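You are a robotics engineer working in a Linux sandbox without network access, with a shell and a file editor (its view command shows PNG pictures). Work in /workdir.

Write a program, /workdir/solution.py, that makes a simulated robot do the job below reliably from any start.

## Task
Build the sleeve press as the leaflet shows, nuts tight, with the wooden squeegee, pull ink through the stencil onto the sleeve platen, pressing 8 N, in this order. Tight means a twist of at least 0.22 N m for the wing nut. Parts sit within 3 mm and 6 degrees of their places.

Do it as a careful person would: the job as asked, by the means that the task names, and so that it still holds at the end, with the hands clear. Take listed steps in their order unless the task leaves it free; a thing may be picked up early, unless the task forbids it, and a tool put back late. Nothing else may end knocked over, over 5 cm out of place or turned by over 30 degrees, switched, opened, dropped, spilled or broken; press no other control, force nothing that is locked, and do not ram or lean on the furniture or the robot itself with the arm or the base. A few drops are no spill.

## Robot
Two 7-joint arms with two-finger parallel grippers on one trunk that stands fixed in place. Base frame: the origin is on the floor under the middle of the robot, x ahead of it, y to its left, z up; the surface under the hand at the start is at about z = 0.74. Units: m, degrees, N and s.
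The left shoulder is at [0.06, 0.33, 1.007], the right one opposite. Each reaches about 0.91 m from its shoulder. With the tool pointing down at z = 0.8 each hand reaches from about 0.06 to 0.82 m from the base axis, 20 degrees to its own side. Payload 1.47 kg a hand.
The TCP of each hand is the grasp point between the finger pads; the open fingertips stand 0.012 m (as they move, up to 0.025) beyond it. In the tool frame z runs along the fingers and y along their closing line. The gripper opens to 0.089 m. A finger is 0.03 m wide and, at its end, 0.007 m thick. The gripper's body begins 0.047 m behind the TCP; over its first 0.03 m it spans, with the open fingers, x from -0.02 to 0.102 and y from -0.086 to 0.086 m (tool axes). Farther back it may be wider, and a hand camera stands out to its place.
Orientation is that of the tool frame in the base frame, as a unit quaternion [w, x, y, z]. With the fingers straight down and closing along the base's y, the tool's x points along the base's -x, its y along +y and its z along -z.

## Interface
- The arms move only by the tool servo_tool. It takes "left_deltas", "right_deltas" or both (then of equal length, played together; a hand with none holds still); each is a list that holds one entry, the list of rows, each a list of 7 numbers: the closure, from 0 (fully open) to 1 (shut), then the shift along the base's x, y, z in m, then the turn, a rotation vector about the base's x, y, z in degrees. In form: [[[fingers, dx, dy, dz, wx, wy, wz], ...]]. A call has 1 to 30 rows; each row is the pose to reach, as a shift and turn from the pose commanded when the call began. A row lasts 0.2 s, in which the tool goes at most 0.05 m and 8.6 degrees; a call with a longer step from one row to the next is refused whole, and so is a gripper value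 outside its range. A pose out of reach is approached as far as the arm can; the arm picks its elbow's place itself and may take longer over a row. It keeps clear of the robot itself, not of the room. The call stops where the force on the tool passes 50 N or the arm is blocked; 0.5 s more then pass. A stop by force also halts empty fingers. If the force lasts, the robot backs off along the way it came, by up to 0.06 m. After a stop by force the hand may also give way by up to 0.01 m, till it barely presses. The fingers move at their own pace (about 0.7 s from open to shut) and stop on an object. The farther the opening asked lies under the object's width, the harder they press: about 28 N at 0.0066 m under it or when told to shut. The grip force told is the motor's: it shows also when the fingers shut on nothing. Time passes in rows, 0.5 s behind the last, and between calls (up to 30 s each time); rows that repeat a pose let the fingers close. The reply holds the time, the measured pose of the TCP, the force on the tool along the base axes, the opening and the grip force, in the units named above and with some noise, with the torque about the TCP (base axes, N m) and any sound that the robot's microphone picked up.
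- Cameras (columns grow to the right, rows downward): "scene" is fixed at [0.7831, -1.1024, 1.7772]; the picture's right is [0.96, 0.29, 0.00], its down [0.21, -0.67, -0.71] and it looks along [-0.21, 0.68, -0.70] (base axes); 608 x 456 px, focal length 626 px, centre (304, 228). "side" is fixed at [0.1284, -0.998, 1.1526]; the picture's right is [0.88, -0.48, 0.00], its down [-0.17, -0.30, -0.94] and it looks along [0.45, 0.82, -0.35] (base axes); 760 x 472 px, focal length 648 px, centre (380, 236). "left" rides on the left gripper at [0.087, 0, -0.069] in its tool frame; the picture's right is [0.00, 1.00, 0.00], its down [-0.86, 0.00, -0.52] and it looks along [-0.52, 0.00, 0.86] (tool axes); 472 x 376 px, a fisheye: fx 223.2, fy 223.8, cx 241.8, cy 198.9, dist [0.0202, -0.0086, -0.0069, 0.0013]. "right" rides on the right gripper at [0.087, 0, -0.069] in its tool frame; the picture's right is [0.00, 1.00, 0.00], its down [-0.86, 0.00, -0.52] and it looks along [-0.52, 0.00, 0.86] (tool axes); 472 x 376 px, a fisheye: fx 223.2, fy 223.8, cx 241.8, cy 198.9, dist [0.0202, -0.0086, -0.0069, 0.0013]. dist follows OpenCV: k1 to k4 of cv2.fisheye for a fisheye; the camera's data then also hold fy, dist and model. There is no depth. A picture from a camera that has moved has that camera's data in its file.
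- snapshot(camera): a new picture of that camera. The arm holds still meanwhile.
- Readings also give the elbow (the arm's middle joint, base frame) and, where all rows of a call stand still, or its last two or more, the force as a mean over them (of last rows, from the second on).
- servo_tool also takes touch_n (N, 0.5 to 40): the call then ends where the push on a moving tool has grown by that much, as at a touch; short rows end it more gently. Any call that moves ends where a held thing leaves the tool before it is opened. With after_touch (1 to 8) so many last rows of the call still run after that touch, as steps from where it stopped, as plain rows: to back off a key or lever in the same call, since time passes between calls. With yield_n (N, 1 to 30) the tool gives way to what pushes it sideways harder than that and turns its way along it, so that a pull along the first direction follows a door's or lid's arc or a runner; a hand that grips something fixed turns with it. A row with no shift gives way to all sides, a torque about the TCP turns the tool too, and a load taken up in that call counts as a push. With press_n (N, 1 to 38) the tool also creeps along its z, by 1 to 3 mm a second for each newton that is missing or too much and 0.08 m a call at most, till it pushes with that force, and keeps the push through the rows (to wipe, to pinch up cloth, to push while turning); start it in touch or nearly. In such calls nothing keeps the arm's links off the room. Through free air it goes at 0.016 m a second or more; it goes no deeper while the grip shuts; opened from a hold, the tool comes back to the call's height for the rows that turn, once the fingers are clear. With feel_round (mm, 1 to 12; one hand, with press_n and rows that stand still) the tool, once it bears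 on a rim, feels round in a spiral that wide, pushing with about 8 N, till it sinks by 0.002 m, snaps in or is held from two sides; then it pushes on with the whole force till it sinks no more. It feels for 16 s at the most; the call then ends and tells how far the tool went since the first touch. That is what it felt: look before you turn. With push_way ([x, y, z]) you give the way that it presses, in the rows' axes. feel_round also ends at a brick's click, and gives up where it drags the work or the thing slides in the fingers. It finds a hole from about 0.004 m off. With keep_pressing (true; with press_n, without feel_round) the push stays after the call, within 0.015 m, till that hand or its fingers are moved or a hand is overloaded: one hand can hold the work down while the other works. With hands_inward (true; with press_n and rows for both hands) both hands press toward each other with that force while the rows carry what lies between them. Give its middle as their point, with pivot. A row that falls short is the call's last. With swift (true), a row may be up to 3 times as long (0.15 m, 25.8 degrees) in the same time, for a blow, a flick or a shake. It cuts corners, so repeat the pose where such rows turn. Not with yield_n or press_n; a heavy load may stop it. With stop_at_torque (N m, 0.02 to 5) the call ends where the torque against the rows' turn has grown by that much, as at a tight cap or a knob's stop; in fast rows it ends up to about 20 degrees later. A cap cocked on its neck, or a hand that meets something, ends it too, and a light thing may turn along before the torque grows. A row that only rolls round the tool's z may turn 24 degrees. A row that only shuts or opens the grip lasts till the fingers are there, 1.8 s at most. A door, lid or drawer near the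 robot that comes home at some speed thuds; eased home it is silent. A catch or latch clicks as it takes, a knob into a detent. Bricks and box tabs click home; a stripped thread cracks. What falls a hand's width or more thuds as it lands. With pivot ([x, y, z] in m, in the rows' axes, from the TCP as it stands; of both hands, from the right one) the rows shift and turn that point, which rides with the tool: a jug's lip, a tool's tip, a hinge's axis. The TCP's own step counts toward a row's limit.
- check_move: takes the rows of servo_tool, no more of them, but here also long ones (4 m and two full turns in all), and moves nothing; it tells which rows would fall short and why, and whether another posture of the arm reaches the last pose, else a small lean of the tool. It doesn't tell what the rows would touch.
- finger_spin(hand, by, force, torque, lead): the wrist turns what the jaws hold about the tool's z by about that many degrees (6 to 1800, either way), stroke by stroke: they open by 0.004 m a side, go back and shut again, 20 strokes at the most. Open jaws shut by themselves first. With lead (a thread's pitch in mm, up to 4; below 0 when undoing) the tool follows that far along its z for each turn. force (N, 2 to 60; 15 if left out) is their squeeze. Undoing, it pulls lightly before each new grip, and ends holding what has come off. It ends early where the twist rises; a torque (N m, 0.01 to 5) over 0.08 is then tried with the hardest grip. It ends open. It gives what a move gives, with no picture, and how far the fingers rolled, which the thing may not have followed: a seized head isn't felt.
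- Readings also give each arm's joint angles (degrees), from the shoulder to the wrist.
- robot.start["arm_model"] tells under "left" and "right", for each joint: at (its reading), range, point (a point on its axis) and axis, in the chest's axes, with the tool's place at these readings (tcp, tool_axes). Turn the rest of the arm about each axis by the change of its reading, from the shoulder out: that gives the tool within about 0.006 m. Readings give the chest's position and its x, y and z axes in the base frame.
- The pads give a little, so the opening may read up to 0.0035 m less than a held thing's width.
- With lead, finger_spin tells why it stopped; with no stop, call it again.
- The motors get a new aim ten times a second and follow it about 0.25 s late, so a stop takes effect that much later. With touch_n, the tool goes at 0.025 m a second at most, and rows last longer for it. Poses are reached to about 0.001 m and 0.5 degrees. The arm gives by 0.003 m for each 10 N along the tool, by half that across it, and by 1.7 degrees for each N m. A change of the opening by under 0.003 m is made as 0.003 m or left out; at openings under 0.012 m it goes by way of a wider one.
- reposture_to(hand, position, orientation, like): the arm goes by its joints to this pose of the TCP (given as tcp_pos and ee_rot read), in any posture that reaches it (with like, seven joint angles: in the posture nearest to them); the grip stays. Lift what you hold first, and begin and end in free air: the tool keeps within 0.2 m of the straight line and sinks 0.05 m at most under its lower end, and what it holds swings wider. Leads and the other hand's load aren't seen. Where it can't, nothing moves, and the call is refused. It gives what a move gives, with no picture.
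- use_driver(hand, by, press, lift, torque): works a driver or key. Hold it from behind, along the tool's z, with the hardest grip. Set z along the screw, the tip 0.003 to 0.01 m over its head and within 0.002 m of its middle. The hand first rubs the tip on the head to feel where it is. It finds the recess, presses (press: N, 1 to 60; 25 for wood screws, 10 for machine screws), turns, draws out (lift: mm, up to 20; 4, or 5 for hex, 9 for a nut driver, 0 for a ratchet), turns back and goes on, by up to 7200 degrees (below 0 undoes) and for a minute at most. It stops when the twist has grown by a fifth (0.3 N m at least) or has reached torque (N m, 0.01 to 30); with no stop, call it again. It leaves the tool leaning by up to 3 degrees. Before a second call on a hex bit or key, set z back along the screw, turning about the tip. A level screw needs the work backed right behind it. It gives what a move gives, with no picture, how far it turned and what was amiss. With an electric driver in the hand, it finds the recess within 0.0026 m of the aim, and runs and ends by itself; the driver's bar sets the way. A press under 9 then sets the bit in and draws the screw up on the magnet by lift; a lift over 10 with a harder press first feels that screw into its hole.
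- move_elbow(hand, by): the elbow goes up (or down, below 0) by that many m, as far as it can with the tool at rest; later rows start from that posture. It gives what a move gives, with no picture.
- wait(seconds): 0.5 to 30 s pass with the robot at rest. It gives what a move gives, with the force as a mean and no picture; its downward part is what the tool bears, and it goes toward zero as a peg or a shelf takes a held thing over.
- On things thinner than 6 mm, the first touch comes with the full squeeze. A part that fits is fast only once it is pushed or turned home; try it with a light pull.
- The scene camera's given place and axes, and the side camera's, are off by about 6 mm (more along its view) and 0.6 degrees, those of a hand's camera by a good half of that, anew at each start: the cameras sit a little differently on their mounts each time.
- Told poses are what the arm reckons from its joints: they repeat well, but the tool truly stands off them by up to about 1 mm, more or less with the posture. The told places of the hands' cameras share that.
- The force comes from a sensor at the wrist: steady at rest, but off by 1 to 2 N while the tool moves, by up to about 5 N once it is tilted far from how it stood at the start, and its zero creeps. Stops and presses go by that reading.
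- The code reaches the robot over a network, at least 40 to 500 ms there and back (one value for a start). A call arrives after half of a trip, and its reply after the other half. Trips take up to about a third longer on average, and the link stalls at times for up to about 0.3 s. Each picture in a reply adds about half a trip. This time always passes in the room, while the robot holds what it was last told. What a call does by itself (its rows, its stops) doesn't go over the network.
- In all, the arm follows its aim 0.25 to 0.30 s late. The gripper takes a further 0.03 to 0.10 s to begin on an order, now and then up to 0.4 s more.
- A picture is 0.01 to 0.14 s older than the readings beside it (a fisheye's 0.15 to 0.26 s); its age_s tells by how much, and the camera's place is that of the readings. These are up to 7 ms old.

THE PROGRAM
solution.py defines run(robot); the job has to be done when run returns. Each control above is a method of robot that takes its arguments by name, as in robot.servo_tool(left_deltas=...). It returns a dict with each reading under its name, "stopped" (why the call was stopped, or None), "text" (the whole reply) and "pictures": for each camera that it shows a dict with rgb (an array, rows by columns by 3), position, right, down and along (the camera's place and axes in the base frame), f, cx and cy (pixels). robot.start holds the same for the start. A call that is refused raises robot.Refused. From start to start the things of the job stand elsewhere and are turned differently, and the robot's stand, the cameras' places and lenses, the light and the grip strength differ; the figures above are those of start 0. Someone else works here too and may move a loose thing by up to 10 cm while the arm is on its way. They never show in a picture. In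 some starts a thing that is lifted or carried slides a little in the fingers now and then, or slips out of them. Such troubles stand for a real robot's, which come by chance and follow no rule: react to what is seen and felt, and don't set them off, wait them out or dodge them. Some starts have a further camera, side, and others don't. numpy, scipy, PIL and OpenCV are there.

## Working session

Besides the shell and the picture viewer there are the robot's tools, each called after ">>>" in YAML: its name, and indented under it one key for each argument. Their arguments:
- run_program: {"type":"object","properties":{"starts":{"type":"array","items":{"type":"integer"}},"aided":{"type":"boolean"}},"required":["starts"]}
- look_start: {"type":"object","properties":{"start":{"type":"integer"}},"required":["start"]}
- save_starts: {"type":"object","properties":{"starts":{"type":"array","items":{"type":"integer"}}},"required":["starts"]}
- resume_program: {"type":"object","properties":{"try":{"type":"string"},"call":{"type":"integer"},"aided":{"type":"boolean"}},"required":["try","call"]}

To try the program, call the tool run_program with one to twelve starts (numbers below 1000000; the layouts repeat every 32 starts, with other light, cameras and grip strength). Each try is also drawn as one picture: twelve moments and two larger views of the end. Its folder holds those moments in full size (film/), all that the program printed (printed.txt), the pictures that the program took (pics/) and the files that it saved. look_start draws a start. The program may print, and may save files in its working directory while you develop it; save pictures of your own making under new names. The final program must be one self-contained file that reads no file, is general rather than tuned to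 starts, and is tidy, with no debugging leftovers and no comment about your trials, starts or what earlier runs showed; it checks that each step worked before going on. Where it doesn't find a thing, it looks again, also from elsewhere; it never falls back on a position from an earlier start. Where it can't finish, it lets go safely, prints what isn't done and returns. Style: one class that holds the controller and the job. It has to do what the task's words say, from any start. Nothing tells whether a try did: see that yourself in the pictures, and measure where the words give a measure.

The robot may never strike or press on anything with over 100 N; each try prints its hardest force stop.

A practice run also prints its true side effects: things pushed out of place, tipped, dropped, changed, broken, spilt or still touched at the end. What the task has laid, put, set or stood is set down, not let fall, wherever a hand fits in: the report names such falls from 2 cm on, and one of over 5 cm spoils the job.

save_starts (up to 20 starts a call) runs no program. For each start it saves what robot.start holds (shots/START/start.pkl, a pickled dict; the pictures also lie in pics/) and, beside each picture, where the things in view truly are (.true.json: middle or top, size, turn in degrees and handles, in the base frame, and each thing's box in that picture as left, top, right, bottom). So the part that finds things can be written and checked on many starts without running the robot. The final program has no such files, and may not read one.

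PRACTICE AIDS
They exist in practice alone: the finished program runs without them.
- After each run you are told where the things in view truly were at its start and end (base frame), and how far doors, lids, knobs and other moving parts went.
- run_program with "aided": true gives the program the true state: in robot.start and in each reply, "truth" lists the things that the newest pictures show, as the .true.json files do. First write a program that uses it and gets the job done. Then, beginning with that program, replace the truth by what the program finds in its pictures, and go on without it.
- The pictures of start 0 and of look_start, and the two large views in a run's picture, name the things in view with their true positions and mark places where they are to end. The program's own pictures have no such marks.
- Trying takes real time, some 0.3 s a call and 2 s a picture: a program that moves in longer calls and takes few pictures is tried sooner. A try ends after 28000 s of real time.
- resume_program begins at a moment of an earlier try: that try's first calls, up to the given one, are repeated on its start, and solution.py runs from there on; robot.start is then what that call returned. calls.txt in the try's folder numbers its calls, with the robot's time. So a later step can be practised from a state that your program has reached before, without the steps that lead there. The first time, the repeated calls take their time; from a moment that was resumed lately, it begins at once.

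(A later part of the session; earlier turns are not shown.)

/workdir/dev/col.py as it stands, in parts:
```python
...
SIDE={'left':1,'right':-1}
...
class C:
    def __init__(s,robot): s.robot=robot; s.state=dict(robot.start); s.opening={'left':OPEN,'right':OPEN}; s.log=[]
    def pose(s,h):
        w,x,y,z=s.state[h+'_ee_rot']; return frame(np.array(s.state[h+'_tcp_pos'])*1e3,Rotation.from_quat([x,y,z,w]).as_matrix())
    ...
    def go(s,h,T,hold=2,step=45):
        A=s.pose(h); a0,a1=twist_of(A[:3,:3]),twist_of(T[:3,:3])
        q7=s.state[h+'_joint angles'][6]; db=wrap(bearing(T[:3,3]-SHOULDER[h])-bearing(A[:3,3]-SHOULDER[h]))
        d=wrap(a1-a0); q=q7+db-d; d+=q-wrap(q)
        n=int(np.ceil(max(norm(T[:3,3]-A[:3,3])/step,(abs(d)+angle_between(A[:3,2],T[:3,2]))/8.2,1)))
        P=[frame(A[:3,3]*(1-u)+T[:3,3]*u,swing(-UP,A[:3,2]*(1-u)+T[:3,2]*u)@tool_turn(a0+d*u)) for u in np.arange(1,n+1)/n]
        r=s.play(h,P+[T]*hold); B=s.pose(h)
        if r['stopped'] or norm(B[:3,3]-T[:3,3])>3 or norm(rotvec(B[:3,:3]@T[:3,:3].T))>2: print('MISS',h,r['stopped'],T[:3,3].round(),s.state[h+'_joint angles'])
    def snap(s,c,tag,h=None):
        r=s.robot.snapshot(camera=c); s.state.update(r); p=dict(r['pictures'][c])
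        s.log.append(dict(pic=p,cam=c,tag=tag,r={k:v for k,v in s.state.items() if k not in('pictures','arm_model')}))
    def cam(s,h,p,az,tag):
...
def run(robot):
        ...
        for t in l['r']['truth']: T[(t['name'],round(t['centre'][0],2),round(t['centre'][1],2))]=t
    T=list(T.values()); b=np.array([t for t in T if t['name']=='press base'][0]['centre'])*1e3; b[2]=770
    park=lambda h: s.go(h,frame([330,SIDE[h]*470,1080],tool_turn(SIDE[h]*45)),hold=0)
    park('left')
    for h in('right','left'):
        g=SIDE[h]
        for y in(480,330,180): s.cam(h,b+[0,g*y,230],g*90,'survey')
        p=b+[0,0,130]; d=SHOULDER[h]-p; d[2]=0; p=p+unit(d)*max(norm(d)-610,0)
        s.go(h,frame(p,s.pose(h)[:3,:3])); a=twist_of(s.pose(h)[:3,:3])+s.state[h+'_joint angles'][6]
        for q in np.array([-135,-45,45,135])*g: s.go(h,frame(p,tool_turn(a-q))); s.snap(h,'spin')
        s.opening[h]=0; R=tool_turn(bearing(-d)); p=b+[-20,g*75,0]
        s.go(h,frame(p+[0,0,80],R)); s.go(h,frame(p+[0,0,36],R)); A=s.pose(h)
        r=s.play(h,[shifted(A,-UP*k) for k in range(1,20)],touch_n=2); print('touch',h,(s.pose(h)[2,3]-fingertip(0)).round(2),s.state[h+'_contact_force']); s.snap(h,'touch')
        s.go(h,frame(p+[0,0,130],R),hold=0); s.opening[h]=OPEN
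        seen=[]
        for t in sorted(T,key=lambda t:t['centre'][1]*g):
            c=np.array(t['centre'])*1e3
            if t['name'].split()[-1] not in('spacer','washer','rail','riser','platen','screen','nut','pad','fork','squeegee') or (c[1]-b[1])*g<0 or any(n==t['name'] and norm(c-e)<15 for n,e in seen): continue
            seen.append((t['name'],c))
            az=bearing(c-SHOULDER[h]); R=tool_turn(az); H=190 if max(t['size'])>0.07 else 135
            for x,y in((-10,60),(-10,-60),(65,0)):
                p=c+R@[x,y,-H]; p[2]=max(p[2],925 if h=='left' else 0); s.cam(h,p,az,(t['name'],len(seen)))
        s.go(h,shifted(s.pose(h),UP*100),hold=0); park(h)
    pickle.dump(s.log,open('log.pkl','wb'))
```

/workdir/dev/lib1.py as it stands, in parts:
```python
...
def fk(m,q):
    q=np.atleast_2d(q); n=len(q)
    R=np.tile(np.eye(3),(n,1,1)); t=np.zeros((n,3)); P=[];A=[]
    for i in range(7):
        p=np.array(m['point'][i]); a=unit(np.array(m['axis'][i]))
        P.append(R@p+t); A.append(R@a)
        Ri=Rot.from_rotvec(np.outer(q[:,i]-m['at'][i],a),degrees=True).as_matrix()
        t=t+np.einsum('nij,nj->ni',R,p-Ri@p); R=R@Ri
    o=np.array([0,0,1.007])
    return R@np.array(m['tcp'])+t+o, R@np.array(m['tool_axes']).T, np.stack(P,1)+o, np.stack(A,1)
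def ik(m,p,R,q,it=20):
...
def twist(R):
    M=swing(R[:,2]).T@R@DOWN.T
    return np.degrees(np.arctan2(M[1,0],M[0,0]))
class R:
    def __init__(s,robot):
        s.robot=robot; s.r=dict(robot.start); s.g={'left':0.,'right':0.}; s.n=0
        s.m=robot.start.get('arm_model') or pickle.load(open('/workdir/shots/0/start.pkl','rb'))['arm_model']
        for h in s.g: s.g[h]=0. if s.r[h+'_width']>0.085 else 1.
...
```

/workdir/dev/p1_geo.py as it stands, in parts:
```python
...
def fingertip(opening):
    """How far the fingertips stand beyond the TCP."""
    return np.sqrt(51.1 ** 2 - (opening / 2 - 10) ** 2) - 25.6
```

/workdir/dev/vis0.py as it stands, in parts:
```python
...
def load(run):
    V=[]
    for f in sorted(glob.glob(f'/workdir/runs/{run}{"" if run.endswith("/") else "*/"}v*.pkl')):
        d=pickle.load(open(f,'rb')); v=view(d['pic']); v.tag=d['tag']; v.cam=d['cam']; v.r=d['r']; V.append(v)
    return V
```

>>> run_program:
  starts: [100,113,124,130]
  aided: true

```text
start 100: the program ran to its end; ended at 149 s after 137 calls; force stops 0; side effects: none; picture: runs/021_start100/film.png
truly, at the start (base frame, m): rail spacer middle [0.325, 0.036, 0.749], turned 101.0 degrees; rail washer middle [0.581, -0.305, 0.762], turned -90.0 degrees; rail spacer middle [0.395, -0.263, 0.761], turned 85.0 degrees; rail washer middle [0.581, -0.361, 0.762], turned -90.0 degrees; register rail middle [0.646, -0.245, 0.762], turned -90.0 degrees; platen riser middle [0.503, -0.225, 0.761], turned -70.0 degrees; sleeve platen middle [0.521, -0.148, 0.758], turned -90.0 degrees; sleeve screen middle [0.565, 0.415, 0.769], turned -90.0 degrees; wing nut middle [0.385, -0.33, 0.76], turned -28.0 degrees; screen pad middle [0.371, 0.337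, 0.767], turned 89.0 degrees; wing nut middle [0.488, -0.401, 0.749], turned 136.0 degrees; screen pad middle [0.355, 0.418, 0.767], turned 125.0 degrees; register fork middle [0.378, 0.516, 0.757], turned -64.0 degrees; wooden squeegee middle [0.442, 0.276, 0.789], turned -95.0 degrees; press base middle [0.521, 0.06, 0.783], turned -90.0 degrees; press board middle [0.521, 0.06, 0.755], turned -90.0 degrees
truly, at the end (base frame, m): rail spacer middle [0.325, 0.036, 0.749], turned 101.0 degrees; rail washer middle [0.581, -0.305, 0.762], turned -90.0 degrees; rail spacer middle [0.395, -0.263, 0.761], turned 85.0 degrees; rail washer middle [0.581, -0.361, 0.762], turned -90.0 degrees; register rail middle [0.646, -0.245, 0.762], turned -90.0 degrees; platen riser middle [0.503, -0.225, 0.761], turned -70.0 degrees; sleeve platen middle [0.521, -0.148, 0.758], turned -90.0 degrees; sleeve screen middle [0.565, 0.415, 0.769], turned -90.0 degrees; wing nut middle [0.385, -0.33, 0.76], turned -28.0 degrees; screen pad middle [0.371, 0.337, 0.767], turned 89.0 degrees; wing nut middle [0.488, -0.401, 0.749], turned 136.0 degrees; screen pad middle [0.355, 0.418, 0.767], turned 125.0 degrees; register fork middle [0.378, 0.516, 0.757], turned -64.0 degrees; wooden squeegee middle [0.442, 0.276, 0.789], turned -95.0 degrees; red t-shirt middle [0.56, -0.637, 0.766], its own corners (two of the hem, then the upper outer ends) [[0.553, -0.655, 0.741], [0.611, -0.621, 0.741], [0.647, -0.599, 0.745], [0.487, -0.703, 0.741]], the middle of its top edge [0.675, -0.636, 0.741], 24% lying open
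MISS left None [ 470.  213. 1031.] [-148.9, -111.3, 26.9, 112.9, 91.3, 155.3, 175.3]
MISS left None [ 330.  470. 1080.] [-148.8, -111.5, 27.0, 113.2, 91.2, 155.3, 175.3]
touch right 769.89 [-0.4, -0.4, 0.5]
MISS left None [521. 453. 931.] [-148.2, -111.2, 27.5, 113.2, 90.7, 154.7, 175.2]
MISS left None [521. 303. 931.] [-148.2, -111.2, 27.5, 113.2, 90.7, 154.7, 175.2]
MISS left None [521. 153. 931.] [-148.2, -111.2, 27.5, 113.2, 90.7, 154.7, 175.2]
MISS left None [521.  60. 900.] [-146.7, -110.7, 28.8, 113.4, 89.8, 153.5, 175.4]
MISS left None [521.  60. 900.] [-146.7, -110.7, 28.8, 113.4, 89.8, 153.5, 175.4]
MISS left None [521.  60. 900.] [-146.7, -110.7, 28.8, 113.4, 89.8, 153.5, 175.4]
MISS left None [521.  60. 900.] [-146.7, -110.7, 28.8, 113.4, 89.8, 153.5, 175.4]
MISS left None [521.  60. 900.] [-146.7, -110.7, 28.8, 113.4, 89.8, 153.5, 175.4]
MISS left None [501. 135. 850.] [-146.7, -110.7, 28.8, 113.4, 89.8, 153.5, 175.4]
MISS left None [501. 135. 806.] [-146.7, -110.7, 28.8, 113.4, 89.8, 153.5, 175.4]
touch left 961.29 [-0.2, 0.2, 0.2]
MISS left None [501. 135. 900.] [-146.3, -114.1, 29.4, 115.6, 91.4, 153.7, 175.5]
MISS left None [338. 230. 910.] [-146.3, -114.1, 29.4, 115.6, 91.4, 153.7, 175.5]
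MISS left None [354. 349. 910.] [-146.3, -114.1, 29.4, 115.6, 91.4, 153.7, 175.5]
MISS left None [420. 279. 910.] [-146.3, -114.1, 29.4, 115.6, 91.4, 153.7, 175.5]
MISS left None [275. 275. 856.] [-146.3, -114.1, 29.4, 115.6, 91.4, 153.7, 175.5]
MISS left None [273. 395. 856.] [-146.3, -114.1, 29.4, 115.6, 91.4, 153.7, 175.5]
MISS left None [349. 337. 856.] [-146.3, -114.1, 29.4, 115.6, 91.4, 153.7, 175.5]
MISS left None [479. 340. 890.] [-146.3, -114.1, 29.4, 115.6, 91.4, 153.7, 175.5]
MISS left None [459. 458. 890.] [-146.3, -114.1, 29.4, 115.6, 91.4, 153.7, 175.5]
MISS left None [543. 411. 890.] [-146.3, -114.1, 29.4, 115.6, 91.4, 153.7, 175.5]
MISS left None [279. 333. 856.] [-146.3, -114.1, 29.4, 115.6, 91.4, 153.7, 175.5]
MISS left None [245. 448. 856.] [-146.3, -114.1, 29.4, 115.6, 91.4, 153.7, 175.5]
MISS left None [334. 412. 856.] [-146.3, -114.1, 29.4, 115.6, 91.4, 153.7, 175.5]
MISS left None [325. 415. 856.] [-146.3, -114.1, 29.4, 115.6, 91.4, 153.7, 175.5]
MISS left None [264. 519. 856.] [-146.3, -114.1, 29.4, 115.6, 91.4, 153.7, 175.5]
MISS left None [359. 505. 856.] [-146.3, -114.1, 29.4, 115.6, 91.4, 153.7, 175.5]
MISS left None [ 330.  470. 1080.] [-150.2, -96.8, 25.1, 100.1, 82.4, 155.3, 175.1]

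start 113: the program ran to its end; ended at 125 s after 137 calls; force stops 0; side effects: none; picture: runs/021_start113/film.png
truly, at the start (base frame, m): rail spacer middle [0.528, -0.431, 0.761], turned -115.0 degrees; rail washer middle [0.681, -0.455, 0.762], turned -90.0 degrees; rail spacer middle [0.476, -0.45, 0.761], turned 6.0 degrees; rail washer middle [0.681, -0.511, 0.762], turned -90.0 degrees; register rail middle [0.746, -0.395, 0.762], turned -90.0 degrees; platen riser middle [0.621, -0.387, 0.761], turned -90.0 degrees; sleeve platen middle [0.621, -0.298, 0.758], turned -90.0 degrees; sleeve screen middle [0.665, 0.265, 0.769], turned -90.0 degrees; wing nut middle [0.555, -0.507, 0.76], turned 156.0 degrees; screen pad middle [0.516, 0.158, 0.767], turned -63.0 degrees; wing nut middle [0.452, -0.521, 0.752], turned 69.0 degrees; screen pad middle [0.578, 0.139, 0.767], turned 41.0 degrees; register fork middle [0.472, 0.248, 0.76], turned -123.0 degrees; wooden squeegee middle [0.64, 0.079, 0.789], turned -2.0 degrees; press base middle [0.621, -0.09, 0.783], turned -90.0 degrees; press board middle [0.621, -0.09, 0.755], turned -90.0 degrees
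truly, at the end (base frame, m): rail spacer middle [0.528, -0.431, 0.761], turned -115.0 degrees; rail washer middle [0.681, -0.455, 0.762], turned -90.0 degrees; rail spacer middle [0.476, -0.45, 0.761], turned 6.0 degrees; rail washer middle [0.681, -0.511, 0.762], turned -90.0 degrees; register rail middle [0.746, -0.395, 0.762], turned -90.0 degrees; platen riser middle [0.621, -0.387, 0.761], turned -90.0 degrees; sleeve platen middle [0.621, -0.298, 0.758], turned -90.0 degrees; sleeve screen middle [0.665, 0.265, 0.769], turned -90.0 degrees; wing nut middle [0.558, -0.508, 0.76], turned 156.0 degrees; screen pad middle [0.519, 0.159, 0.767], turned 18.0 degrees; wing nut middle [0.452, -0.521, 0.752], turned 69.0 degrees; screen pad middle [0.579, 0.138, 0.767], turned -46.0 degrees; register fork middle [0.472, 0.248, 0.76], turned -123.0 degrees; wooden squeegee middle [0.64, 0.079, 0.789], turned -2.0 degrees
 470.  213. 1031.] [162.5, -105.1, -26.1, 107.4, -88.5, 155.1, -175.5]
MISS left None [ 330.  470. 1080.] [162.3, -105.3, -26.3, 107.5, -88.5, 154.9, -175.6]
touch right 769.99 [-0.3, -0.2, 0.4]
MISS left None [621. 303. 931.] [161.8, -104.9, -26.9, 107.6, -87.9, 154.3, -175.5]
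MISS left None [621. 153. 931.] [161.8, -104.9, -26.9, 107.6, -87.9, 154.3, -175.5]
MISS left None [621.   3. 931.] [161.6, -105.3, -27.0, 107.9, -88.0, 154.2, -175.5]
MISS left None [548. -36. 900.] [161.6, -105.3, -27.0, 107.9, -88.0, 154.2, -175.5]
MISS left None [548. -36. 900.] [162.9, -105.6, -26.3, 107.4, -88.8, 155.3, -175.4]
MISS left None [548. -36. 900.] [162.8, -105.6, -26.3, 107.4, -88.8, 155.3, -175.4]
MISS left None [548. -36. 900.] [162.8, -105.6, -26.3, 107.4, -88.8, 155.3, -175.4]
MISS left None [548. -36. 900.] [162.8, -105.6, -26.3, 107.4, -88.8, 155.3, -175.4]
MISS left None [601. -15. 850.] [162.8, -105.6, -26.3, 107.4, -88.8, 155.3, -175.4]
MISS left None [601. -15. 806.] [162.8, -105.6, -26.3, 107.4, -88.8, 155.3, -175.4]
touch left 991.79 [-0.3, -0.2, 0.5]
MISS left None [601. -15. 900.] [160.7, -108.3, -28.4, 110.0, -88.6, 153.6, -175.2]
MISS left None [527.  62. 910.] [160.7, -108.3, -28.4, 110.0, -88.6, 153.6, -175.2]
MISS left None [575. 173. 910.] [160.7, -108.3, -28.4, 110.0, -88.6, 153.6, -175.2]
MISS left None [620.  88. 910.] [160.7, -108.3, -28.4, 110.0, -88.6, 153.6, -175.2]
MISS left None [466. 116. 856.] [160.7, -108.3, -28.4, 110.0, -88.6, 153.6, -175.2]
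MISS left None [508. 229. 856.] [160.7, -108.3, -28.4, 110.0, -88.6, 153.6, -175.2]
MISS left None [557. 147. 856.] [160.7, -108.3, -28.4, 110.0, -88.6, 153.6, -175.2]
MISS left None [404. 136. 856.] [160.7, -108.3, -28.4, 110.0, -88.6, 153.6, -175.2]
MISS left None [446. 248. 856.] [160.7, -108.3, -28.4, 110.0, -88.6, 153.6, -175.2]
MISS left None [495. 166. 856.] [160.7, -108.3, -28.4, 110.0, -88.6, 153.6, -175.2]
MISS left None [365. 208. 856.] [160.7, -108.3, -28.4, 110.0, -88.6, 153.6, -175.2]
MISS left None [389. 326. 856.] [160.7, -108.3, -28.4, 110.0, -88.6, 153.6, -175.2]
MISS left None [450. 252. 856.] [160.7, -108.3, -28.4, 110.0, -88.6, 153.6, -175.2]
MISS left None [562. 216. 890.] [160.7, -108.3, -28.4, 110.0, -88.6, 153.6, -175.2]
MISS left None [575. 335. 890.] [160.7, -108.3, -28.4, 110.0, -88.6, 153.6, -175.2]
MISS left None [643. 267. 890.] [160.7, -108.3, -28.4, 110.0, -88.6, 153.6, -175.2]
MISS left None [ 330.  470. 1080.] [163.9, -91.1, -24.8, 93.3, -82.7, 155.6, -175.4]

start 124: the program ran to its end; ended at 144 s after 137 calls; force stops 0; side effects: none; picture: runs/021_start124/film.png
truly, at the start (base frame, m): rail spacer middle [0.426, -0.108, 0.749], turned 79.0 degrees; rail washer middle [0.681, -0.355, 0.762], turned -90.0 degrees; rail spacer middle [0.433, -0.162, 0.749], turned -99.0 degrees; rail washer middle [0.681, -0.411, 0.762], turned -90.0 degrees; register rail middle [0.746, -0.295, 0.762], turned -90.0 degrees; platen riser middle [0.568, -0.227, 0.761], turned 111.0 degrees; sleeve platen middle [0.557, -0.497, 0.752], turned 121.0 degrees; sleeve screen middle [0.665, 0.365, 0.769], turned -90.0 degrees; wing nut middle [0.68, -0.196, 0.76], turned -64.0 degrees; screen pad middle [0.458, 0.199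, 0.767], turned -38.0 degrees; wing nut middle [0.589, -0.379, 0.76], turned -2.0 degrees; screen pad middle [0.522, 0.326, 0.767], turned -21.0 degrees; register fork middle [0.513, 0.425, 0.76], turned 137.0 degrees; wooden squeegee middle [0.574, 0.241, 0.789], turned -80.0 degrees; press base middle [0.621, 0.01, 0.783], turned -90.0 degrees; press board middle [0.621, 0.01, 0.755], turned -90.0 degrees
truly, at the end (base frame, m): rail spacer middle [0.426, -0.108, 0.749], turned 79.0 degrees; rail washer middle [0.681, -0.355, 0.762], turned -90.0 degrees; rail spacer middle [0.433, -0.162, 0.749], turned -99.0 degrees; rail washer middle [0.681, -0.411, 0.762], turned -90.0 degrees; register rail middle [0.746, -0.295, 0.762], turned -90.0 degrees; platen riser middle [0.568, -0.227, 0.761], turned 111.0 degrees; sleeve platen middle [0.557, -0.497, 0.752], turned 121.0 degrees; sleeve screen middle [0.665, 0.365, 0.769], turned -90.0 degrees; wing nut middle [0.68, -0.196, 0.76], turned -64.0 degrees; screen pad middle [0.458, 0.199, 0.767], turned -38.0 degrees; wing nut middle [0.589, -0.379, 0.76], turned -2.0 degrees; screen pad middle [0.522, 0.326, 0.767], turned -21.0 degrees; register fork middle [0.513, 0.425, 0.76], turned 137.0 degrees; wooden squeegee middle [0.574, 0.241, 0.789], turned -80.0 degrees; press base middle [0.621, 0.01, 0.783], turned -90.0 degrees; press board middle [0.621, 0.01, 0.755], turned -90.0 degrees
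[ 330.  470. 1080.] [157.6, -105.0, -26.6, 107.9, -87.5, 154.1, -175.3]
touch right 769.99 [0.3, -0.2, 0.2]
MISS left None [621. 403. 931.] [157.0, -104.6, -27.2, 108.0, -87.0, 153.5, -175.2]
MISS left None [621. 253. 931.] [157.0, -104.6, -27.2, 108.0, -87.0, 153.5, -175.2]
MISS left None [621. 103. 931.] [157.0, -104.6, -27.2, 108.0, -87.0, 153.5, -175.2]
MISS left None [590.  28. 900.] [157.0, -104.6, -27.2, 108.0, -87.0, 153.5, -175.2]
MISS left None [590.  28. 900.] [157.0, -104.6, -27.2, 108.0, -87.0, 153.5, -175.2]
MISS left None [590.  28. 900.] [158.8, -105.7, -25.5, 108.1, -88.3, 155.2, -175.5]
MISS left None [590.  28. 900.] [158.8, -105.6, -25.6, 108.1, -88.3, 155.2, -175.5]
MISS left None [590.  28. 900.] [158.8, -105.6, -25.6, 108.1, -88.3, 155.2, -175.5]
MISS left None [601.  85. 850.] [158.9, -105.6, -25.9, 108.0, -88.0, 155.2, -175.5]
MISS left None [601.  85. 806.] [158.9, -105.6, -25.9, 108.0, -88.0, 155.2, -175.5]
touch left 1011.99 [-0.3, -0.4, -0.3]
MISS left None [601.  85. 900.] [158.7, -105.9, -26.0, 108.3, -88.1, 155.1, -175.6]
MISS left None [347. 172. 856.] [158.6, -105.9, -26.2, 108.4, -88.1, 155.0, -175.6]
MISS left None [385. 286. 856.] [158.6, -105.9, -26.2, 108.4, -88.1, 155.0, -175.6]
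MISS left None [437. 206. 856.] [158.6, -105.9, -26.2, 108.4, -88.1, 155.0, -175.6]
MISS left None [468. 198. 910.] [158.6, -105.9, -26.2, 108.4, -88.1, 155.0, -175.6]
MISS left None [489. 317. 910.] [158.6, -105.9, -26.2, 108.4, -88.1, 155.0, -175.6]
MISS left None [552. 245. 910.] [158.6, -105.9, -26.2, 108.4, -88.1, 155.0, -175.6]
MISS left None [424. 267. 856.] [158.6, -105.9, -26.2, 108.4, -88.1, 155.0, -175.6]
MISS left None [426. 387. 856.] [158.6, -105.9, -26.2, 108.4, -88.1, 155.0, -175.6]
MISS left None [500. 326. 856.] [158.6, -105.9, -26.2, 108.4, -88.1, 155.0, -175.6]
MISS left None [572. 299. 890.] [158.6, -105.9, -26.2, 108.4, -88.1, 155.0, -175.6]
MISS left None [565. 419. 890.] [158.6, -105.9, -26.2, 108.4, -88.1, 155.0, -175.6]
MISS left None [643. 364. 890.] [158.6, -105.9, -26.2, 108.4, -88.1, 155.0, -175.6]
MISS left None [430. 346. 856.] [158.6, -105.9, -26.2, 108.4, -88.1, 155.0, -175.6]
MISS left None [406. 464. 856.] [158.6, -105.9, -26.2, 108.4, -88.1, 155.0, -175.6]
MISS left None [491. 420. 856.] [158.6, -105.9, -26.2, 108.4, -88.1, 155.0, -175.6]
MISS left None [ 463.  218. 1136.] [160.5, -91.7, -24.4, 94.7, -83.4, 155.5, -175.6]
MISS left None [ 330.  470. 1080.] [160.4, -91.8, -24.4, 94.8, -83.4, 155.5, -175.6]

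start 130: the program ran to its end; ended at 130 s after 137 calls; force stops 0; side effects: none; picture: runs/021_start130/film.png
truly, at the start (base frame, m): rail spacer middle [0.412, -0.309, 0.761], turned 129.0 degrees; rail washer middle [0.481, -0.305, 0.762], turned -90.0 degrees; rail spacer middle [0.348, -0.376, 0.761], turned -163.0 degrees; rail washer middle [0.481, -0.361, 0.762], turned -90.0 degrees; register rail middle [0.546, -0.245, 0.762], turned -90.0 degrees; platen riser middle [0.421, -0.237, 0.761], turned -90.0 degrees; sleeve platen middle [0.429, -0.162, 0.758], turned 82.0 degrees; sleeve screen middle [0.465, 0.415, 0.769], turned -90.0 degrees; wing nut middle [0.407, -0.366, 0.76], turned -42.0 degrees; screen pad middle [0.232, 0.448, 0.755], turned 174.0 degrees; wing nut middle [0.26, -0.159, 0.76], turned -127.0 degrees; screen pad middle [0.3, 0.576, 0.755], turned -99.0 degrees; register fork middle [0.297, 0.372, 0.76], turned -170.0 degrees; wooden squeegee middle [0.331, 0.253, 0.789], turned 46.0 degrees; press leaflet middle [0.716, -0.036, 0.873], turned -94.0 degrees; press base middle [0.421, 0.06, 0.783], turned -90.0 degrees
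truly, at the end (base frame, m): rail spacer middle [0.412, -0.309, 0.761], turned 129.0 degrees; rail washer middle [0.481, -0.305, 0.762], turned -90.0 degrees; rail spacer middle [0.348, -0.376, 0.761], turned -163.0 degrees; rail washer middle [0.481, -0.361, 0.762], turned -90.0 degrees; register rail middle [0.546, -0.245, 0.762], turned -90.0 degrees; platen riser middle [0.421, -0.237, 0.761], turned -90.0 degrees; sleeve platen middle [0.429, -0.162, 0.758], turned 82.0 degrees; sleeve screen middle [0.465, 0.415, 0.769], turned -90.0 degrees; wing nut middle [0.409, -0.368, 0.76], turned -42.0 degrees; screen pad middle [0.232, 0.448, 0.755], turned 174.0 degrees; wing nut middle [0.258, -0.162, 0.759], turned -127.0 degrees; screen pad middle [0.3, 0.576, 0.755], turned -99.0 degrees; register fork middle [0.297, 0.372, 0.76], turned -170.0 degrees; wooden squeegee middle [0.331, 0.253, 0.789], turned 46.0 degrees; red t-shirt middle [0.46, -0.637, 0.766], its own corners (two of the hem, then the upper outer ends) [[0.453, -0.655, 0.741], [0.511, -0.621, 0.741], [0.547, -0.599, 0.745], [0.387, -0.703, 0.741]], the middle of its top edge [0.575, -0.636, 0.741], 24% lying open; press base middle [0.421, 0.06, 0.783], turned -90.0 degrees
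MISS left None [ 470.  213. 1031.] [-28.3, 104.1, 151.0, 108.1, -86.0, 151.6, -175.4]
MISS left None [ 330.  470. 1080.] [-26.8, 104.9, 152.7, 108.0, -86.9, 153.5, -175.1]
touch right 769.79 [-0.1, 0.1, 0.1]
MISS left None [421. 453. 931.] [-26.3, 105.1, 153.1, 108.0, -87.3, 154.1, -175.5]
MISS left None [421. 303. 931.] [-26.3, 105.1, 153.1, 108.0, -87.3, 154.1, -175.5]
MISS left None [421. 153. 931.] [-23.8, 108.4, 154.0, 110.8, -88.4, 155.5, -175.2]
MISS left None [421.  60. 900.] [-23.8, 108.3, 154.0, 110.7, -88.4, 155.5, -175.2]
MISS left None [421.  60. 900.] [-23.8, 108.3, 154.0, 110.7, -88.4, 155.5, -175.2]
MISS left None [421.  60. 900.] [-23.8, 108.3, 154.0, 110.7, -88.4, 155.5, -175.2]
MISS left None [421.  60. 900.] [-23.8, 108.3, 154.0, 110.7, -88.4, 155.5, -175.2]
MISS left None [421.  60. 900.] [-23.8, 108.3, 154.0, 110.7, -88.4, 155.5, -175.2]
MISS left None [401. 135. 850.] [-23.8, 108.3, 154.0, 110.7, -88.4, 155.5, -175.2]
MISS left None [401. 135. 806.] [-23.8, 108.3, 154.0, 110.7, -88.4, 155.5, -175.2]
touch left 999.19 [-0.2, 0.0, 0.0]
MISS left None [401. 135. 900.] [-23.9, 108.5, 154.0, 110.9, -88.5, 155.5, -175.3]
MISS left None [221. 222. 910.] [-23.9, 108.5, 154.0, 110.9, -88.5, 155.5, -175.3]
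MISS left None [254. 337. 910.] [-23.9, 108.5, 154.0, 110.9, -88.5, 155.5, -175.3]
MISS left None [310. 259. 910.] [-23.9, 108.5, 154.0, 110.9, -88.5, 155.5, -175.3]
MISS left None [212. 296. 856.] [-23.9, 108.5, 154.0, 110.9, -88.5, 155.5, -175.3]
MISS left None [191. 414. 856.] [-23.9, 108.5, 154.0, 110.9, -88.5, 155.5, -175.3]
MISS left None [275. 368. 856.] [-23.9, 108.5, 154.0, 110.9, -88.5, 155.5, -175.3]
MISS left None [382. 336. 890.] [-23.9, 108.5, 154.0, 110.9, -88.5, 155.5, -175.3]
MISS left None [358. 454. 890.] [-23.9, 108.5, 154.0, 110.9, -88.5, 155.5, -175.3]
MISS left None [443. 410. 890.] [-23.9, 108.5, 154.0, 110.9, -88.5, 155.5, -175.3]
MISS left None [186. 344. 856.] [-23.9, 108.5, 154.0, 110.9, -88.5, 155.5, -175.3]
MISS left None [118. 443. 856.] [-23.9, 108.5, 154.0, 110.9, -88.5, 155.5, -175.3]
MISS left None [214. 436. 856.] [-23.9, 108.5, 154.0, 110.9, -88.5, 155.5, -175.3]
MISS left None [275. 465. 856.] [-23.9, 108.5, 154.0, 110.9, -88.5, 155.5, -175.3]
MISS left None [189. 548. 856.] [-23.9, 108.5, 154.0, 110.9, -88.5, 155.5, -175.3]
MISS left None [285. 560. 856.] [-23.9, 108.5, 154.0, 110.9, -88.5, 155.5, -175.3]
MISS left None [ 330.  470. 1080.] [-22.5, 89.8, 155.2, 93.4, -81.6, 155.1, -175.2]
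```

```bash
cd /workdir
python3 - <<'E'
import pickle
m=pickle.load(open('/workdir/shots/0/start.pkl','rb'))['arm_model']['left']; print(m['axis'],m['range'],m['tool_axes'])
s=open('/workdir/dev/col.py').read()
s=s.replace("q7=s.state[h+'_joint angles'][6];","q7=-SIDE[h]*s.state[h+'_joint angles'][6];").replace("+s.state[h+'_joint angles'][6]\n","-g*s.state[h+'_joint angles'][6]\n")
s=s.replace("print('MISS',h,r['stopped'],T[:3,3].round(),s.state[h+'_joint angles'])","s.miss.append((h,r['stopped'],T[:3,3].round(),s.state[h+'_joint angles']))").replace("s.log=[]","s.log=[]; s.miss=[]")
s=s.replace("print('touch',h,(s.pose(h)[2,3]-fingertip(0)).round(2),s.state[h+'_contact_force']); ","")
s=s.replace("p[2]=max(p[2],925 if h=='left' else 0)","p[2]=max(p[2],935 if h=='left' else 0)")
s+="    print(len(s.miss),s.miss[:1])\n"
open('/workdir/dev/col.py','w').write(s)
E
cat dev/p1_geo.py dev/col.py > solution.py
```

```text
[[0.0, 0.0, -1.0], [0.4674, 0.8841, 0.0], [0.0472, -0.0249, -0.9986], [0.5196, 0.8544, 0.0032], [-0.8064, 0.4892, 0.3321], [0.5185, 0.8551, -0.0006], [0.0004, 0.0004, 1.0]] [[-175.0, 175.0], [-116.0, 118.0], [-175.0, 175.0], [-3.0, 181.0], [-175.0, 175.0], [-95.0, 178.0], [-175.0, 175.0]] [[-1.0, -0.0001, 0.0004], [-0.0001, 1.0, -0.0004], [-0.0004, -0.0004, -1.0]]
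```

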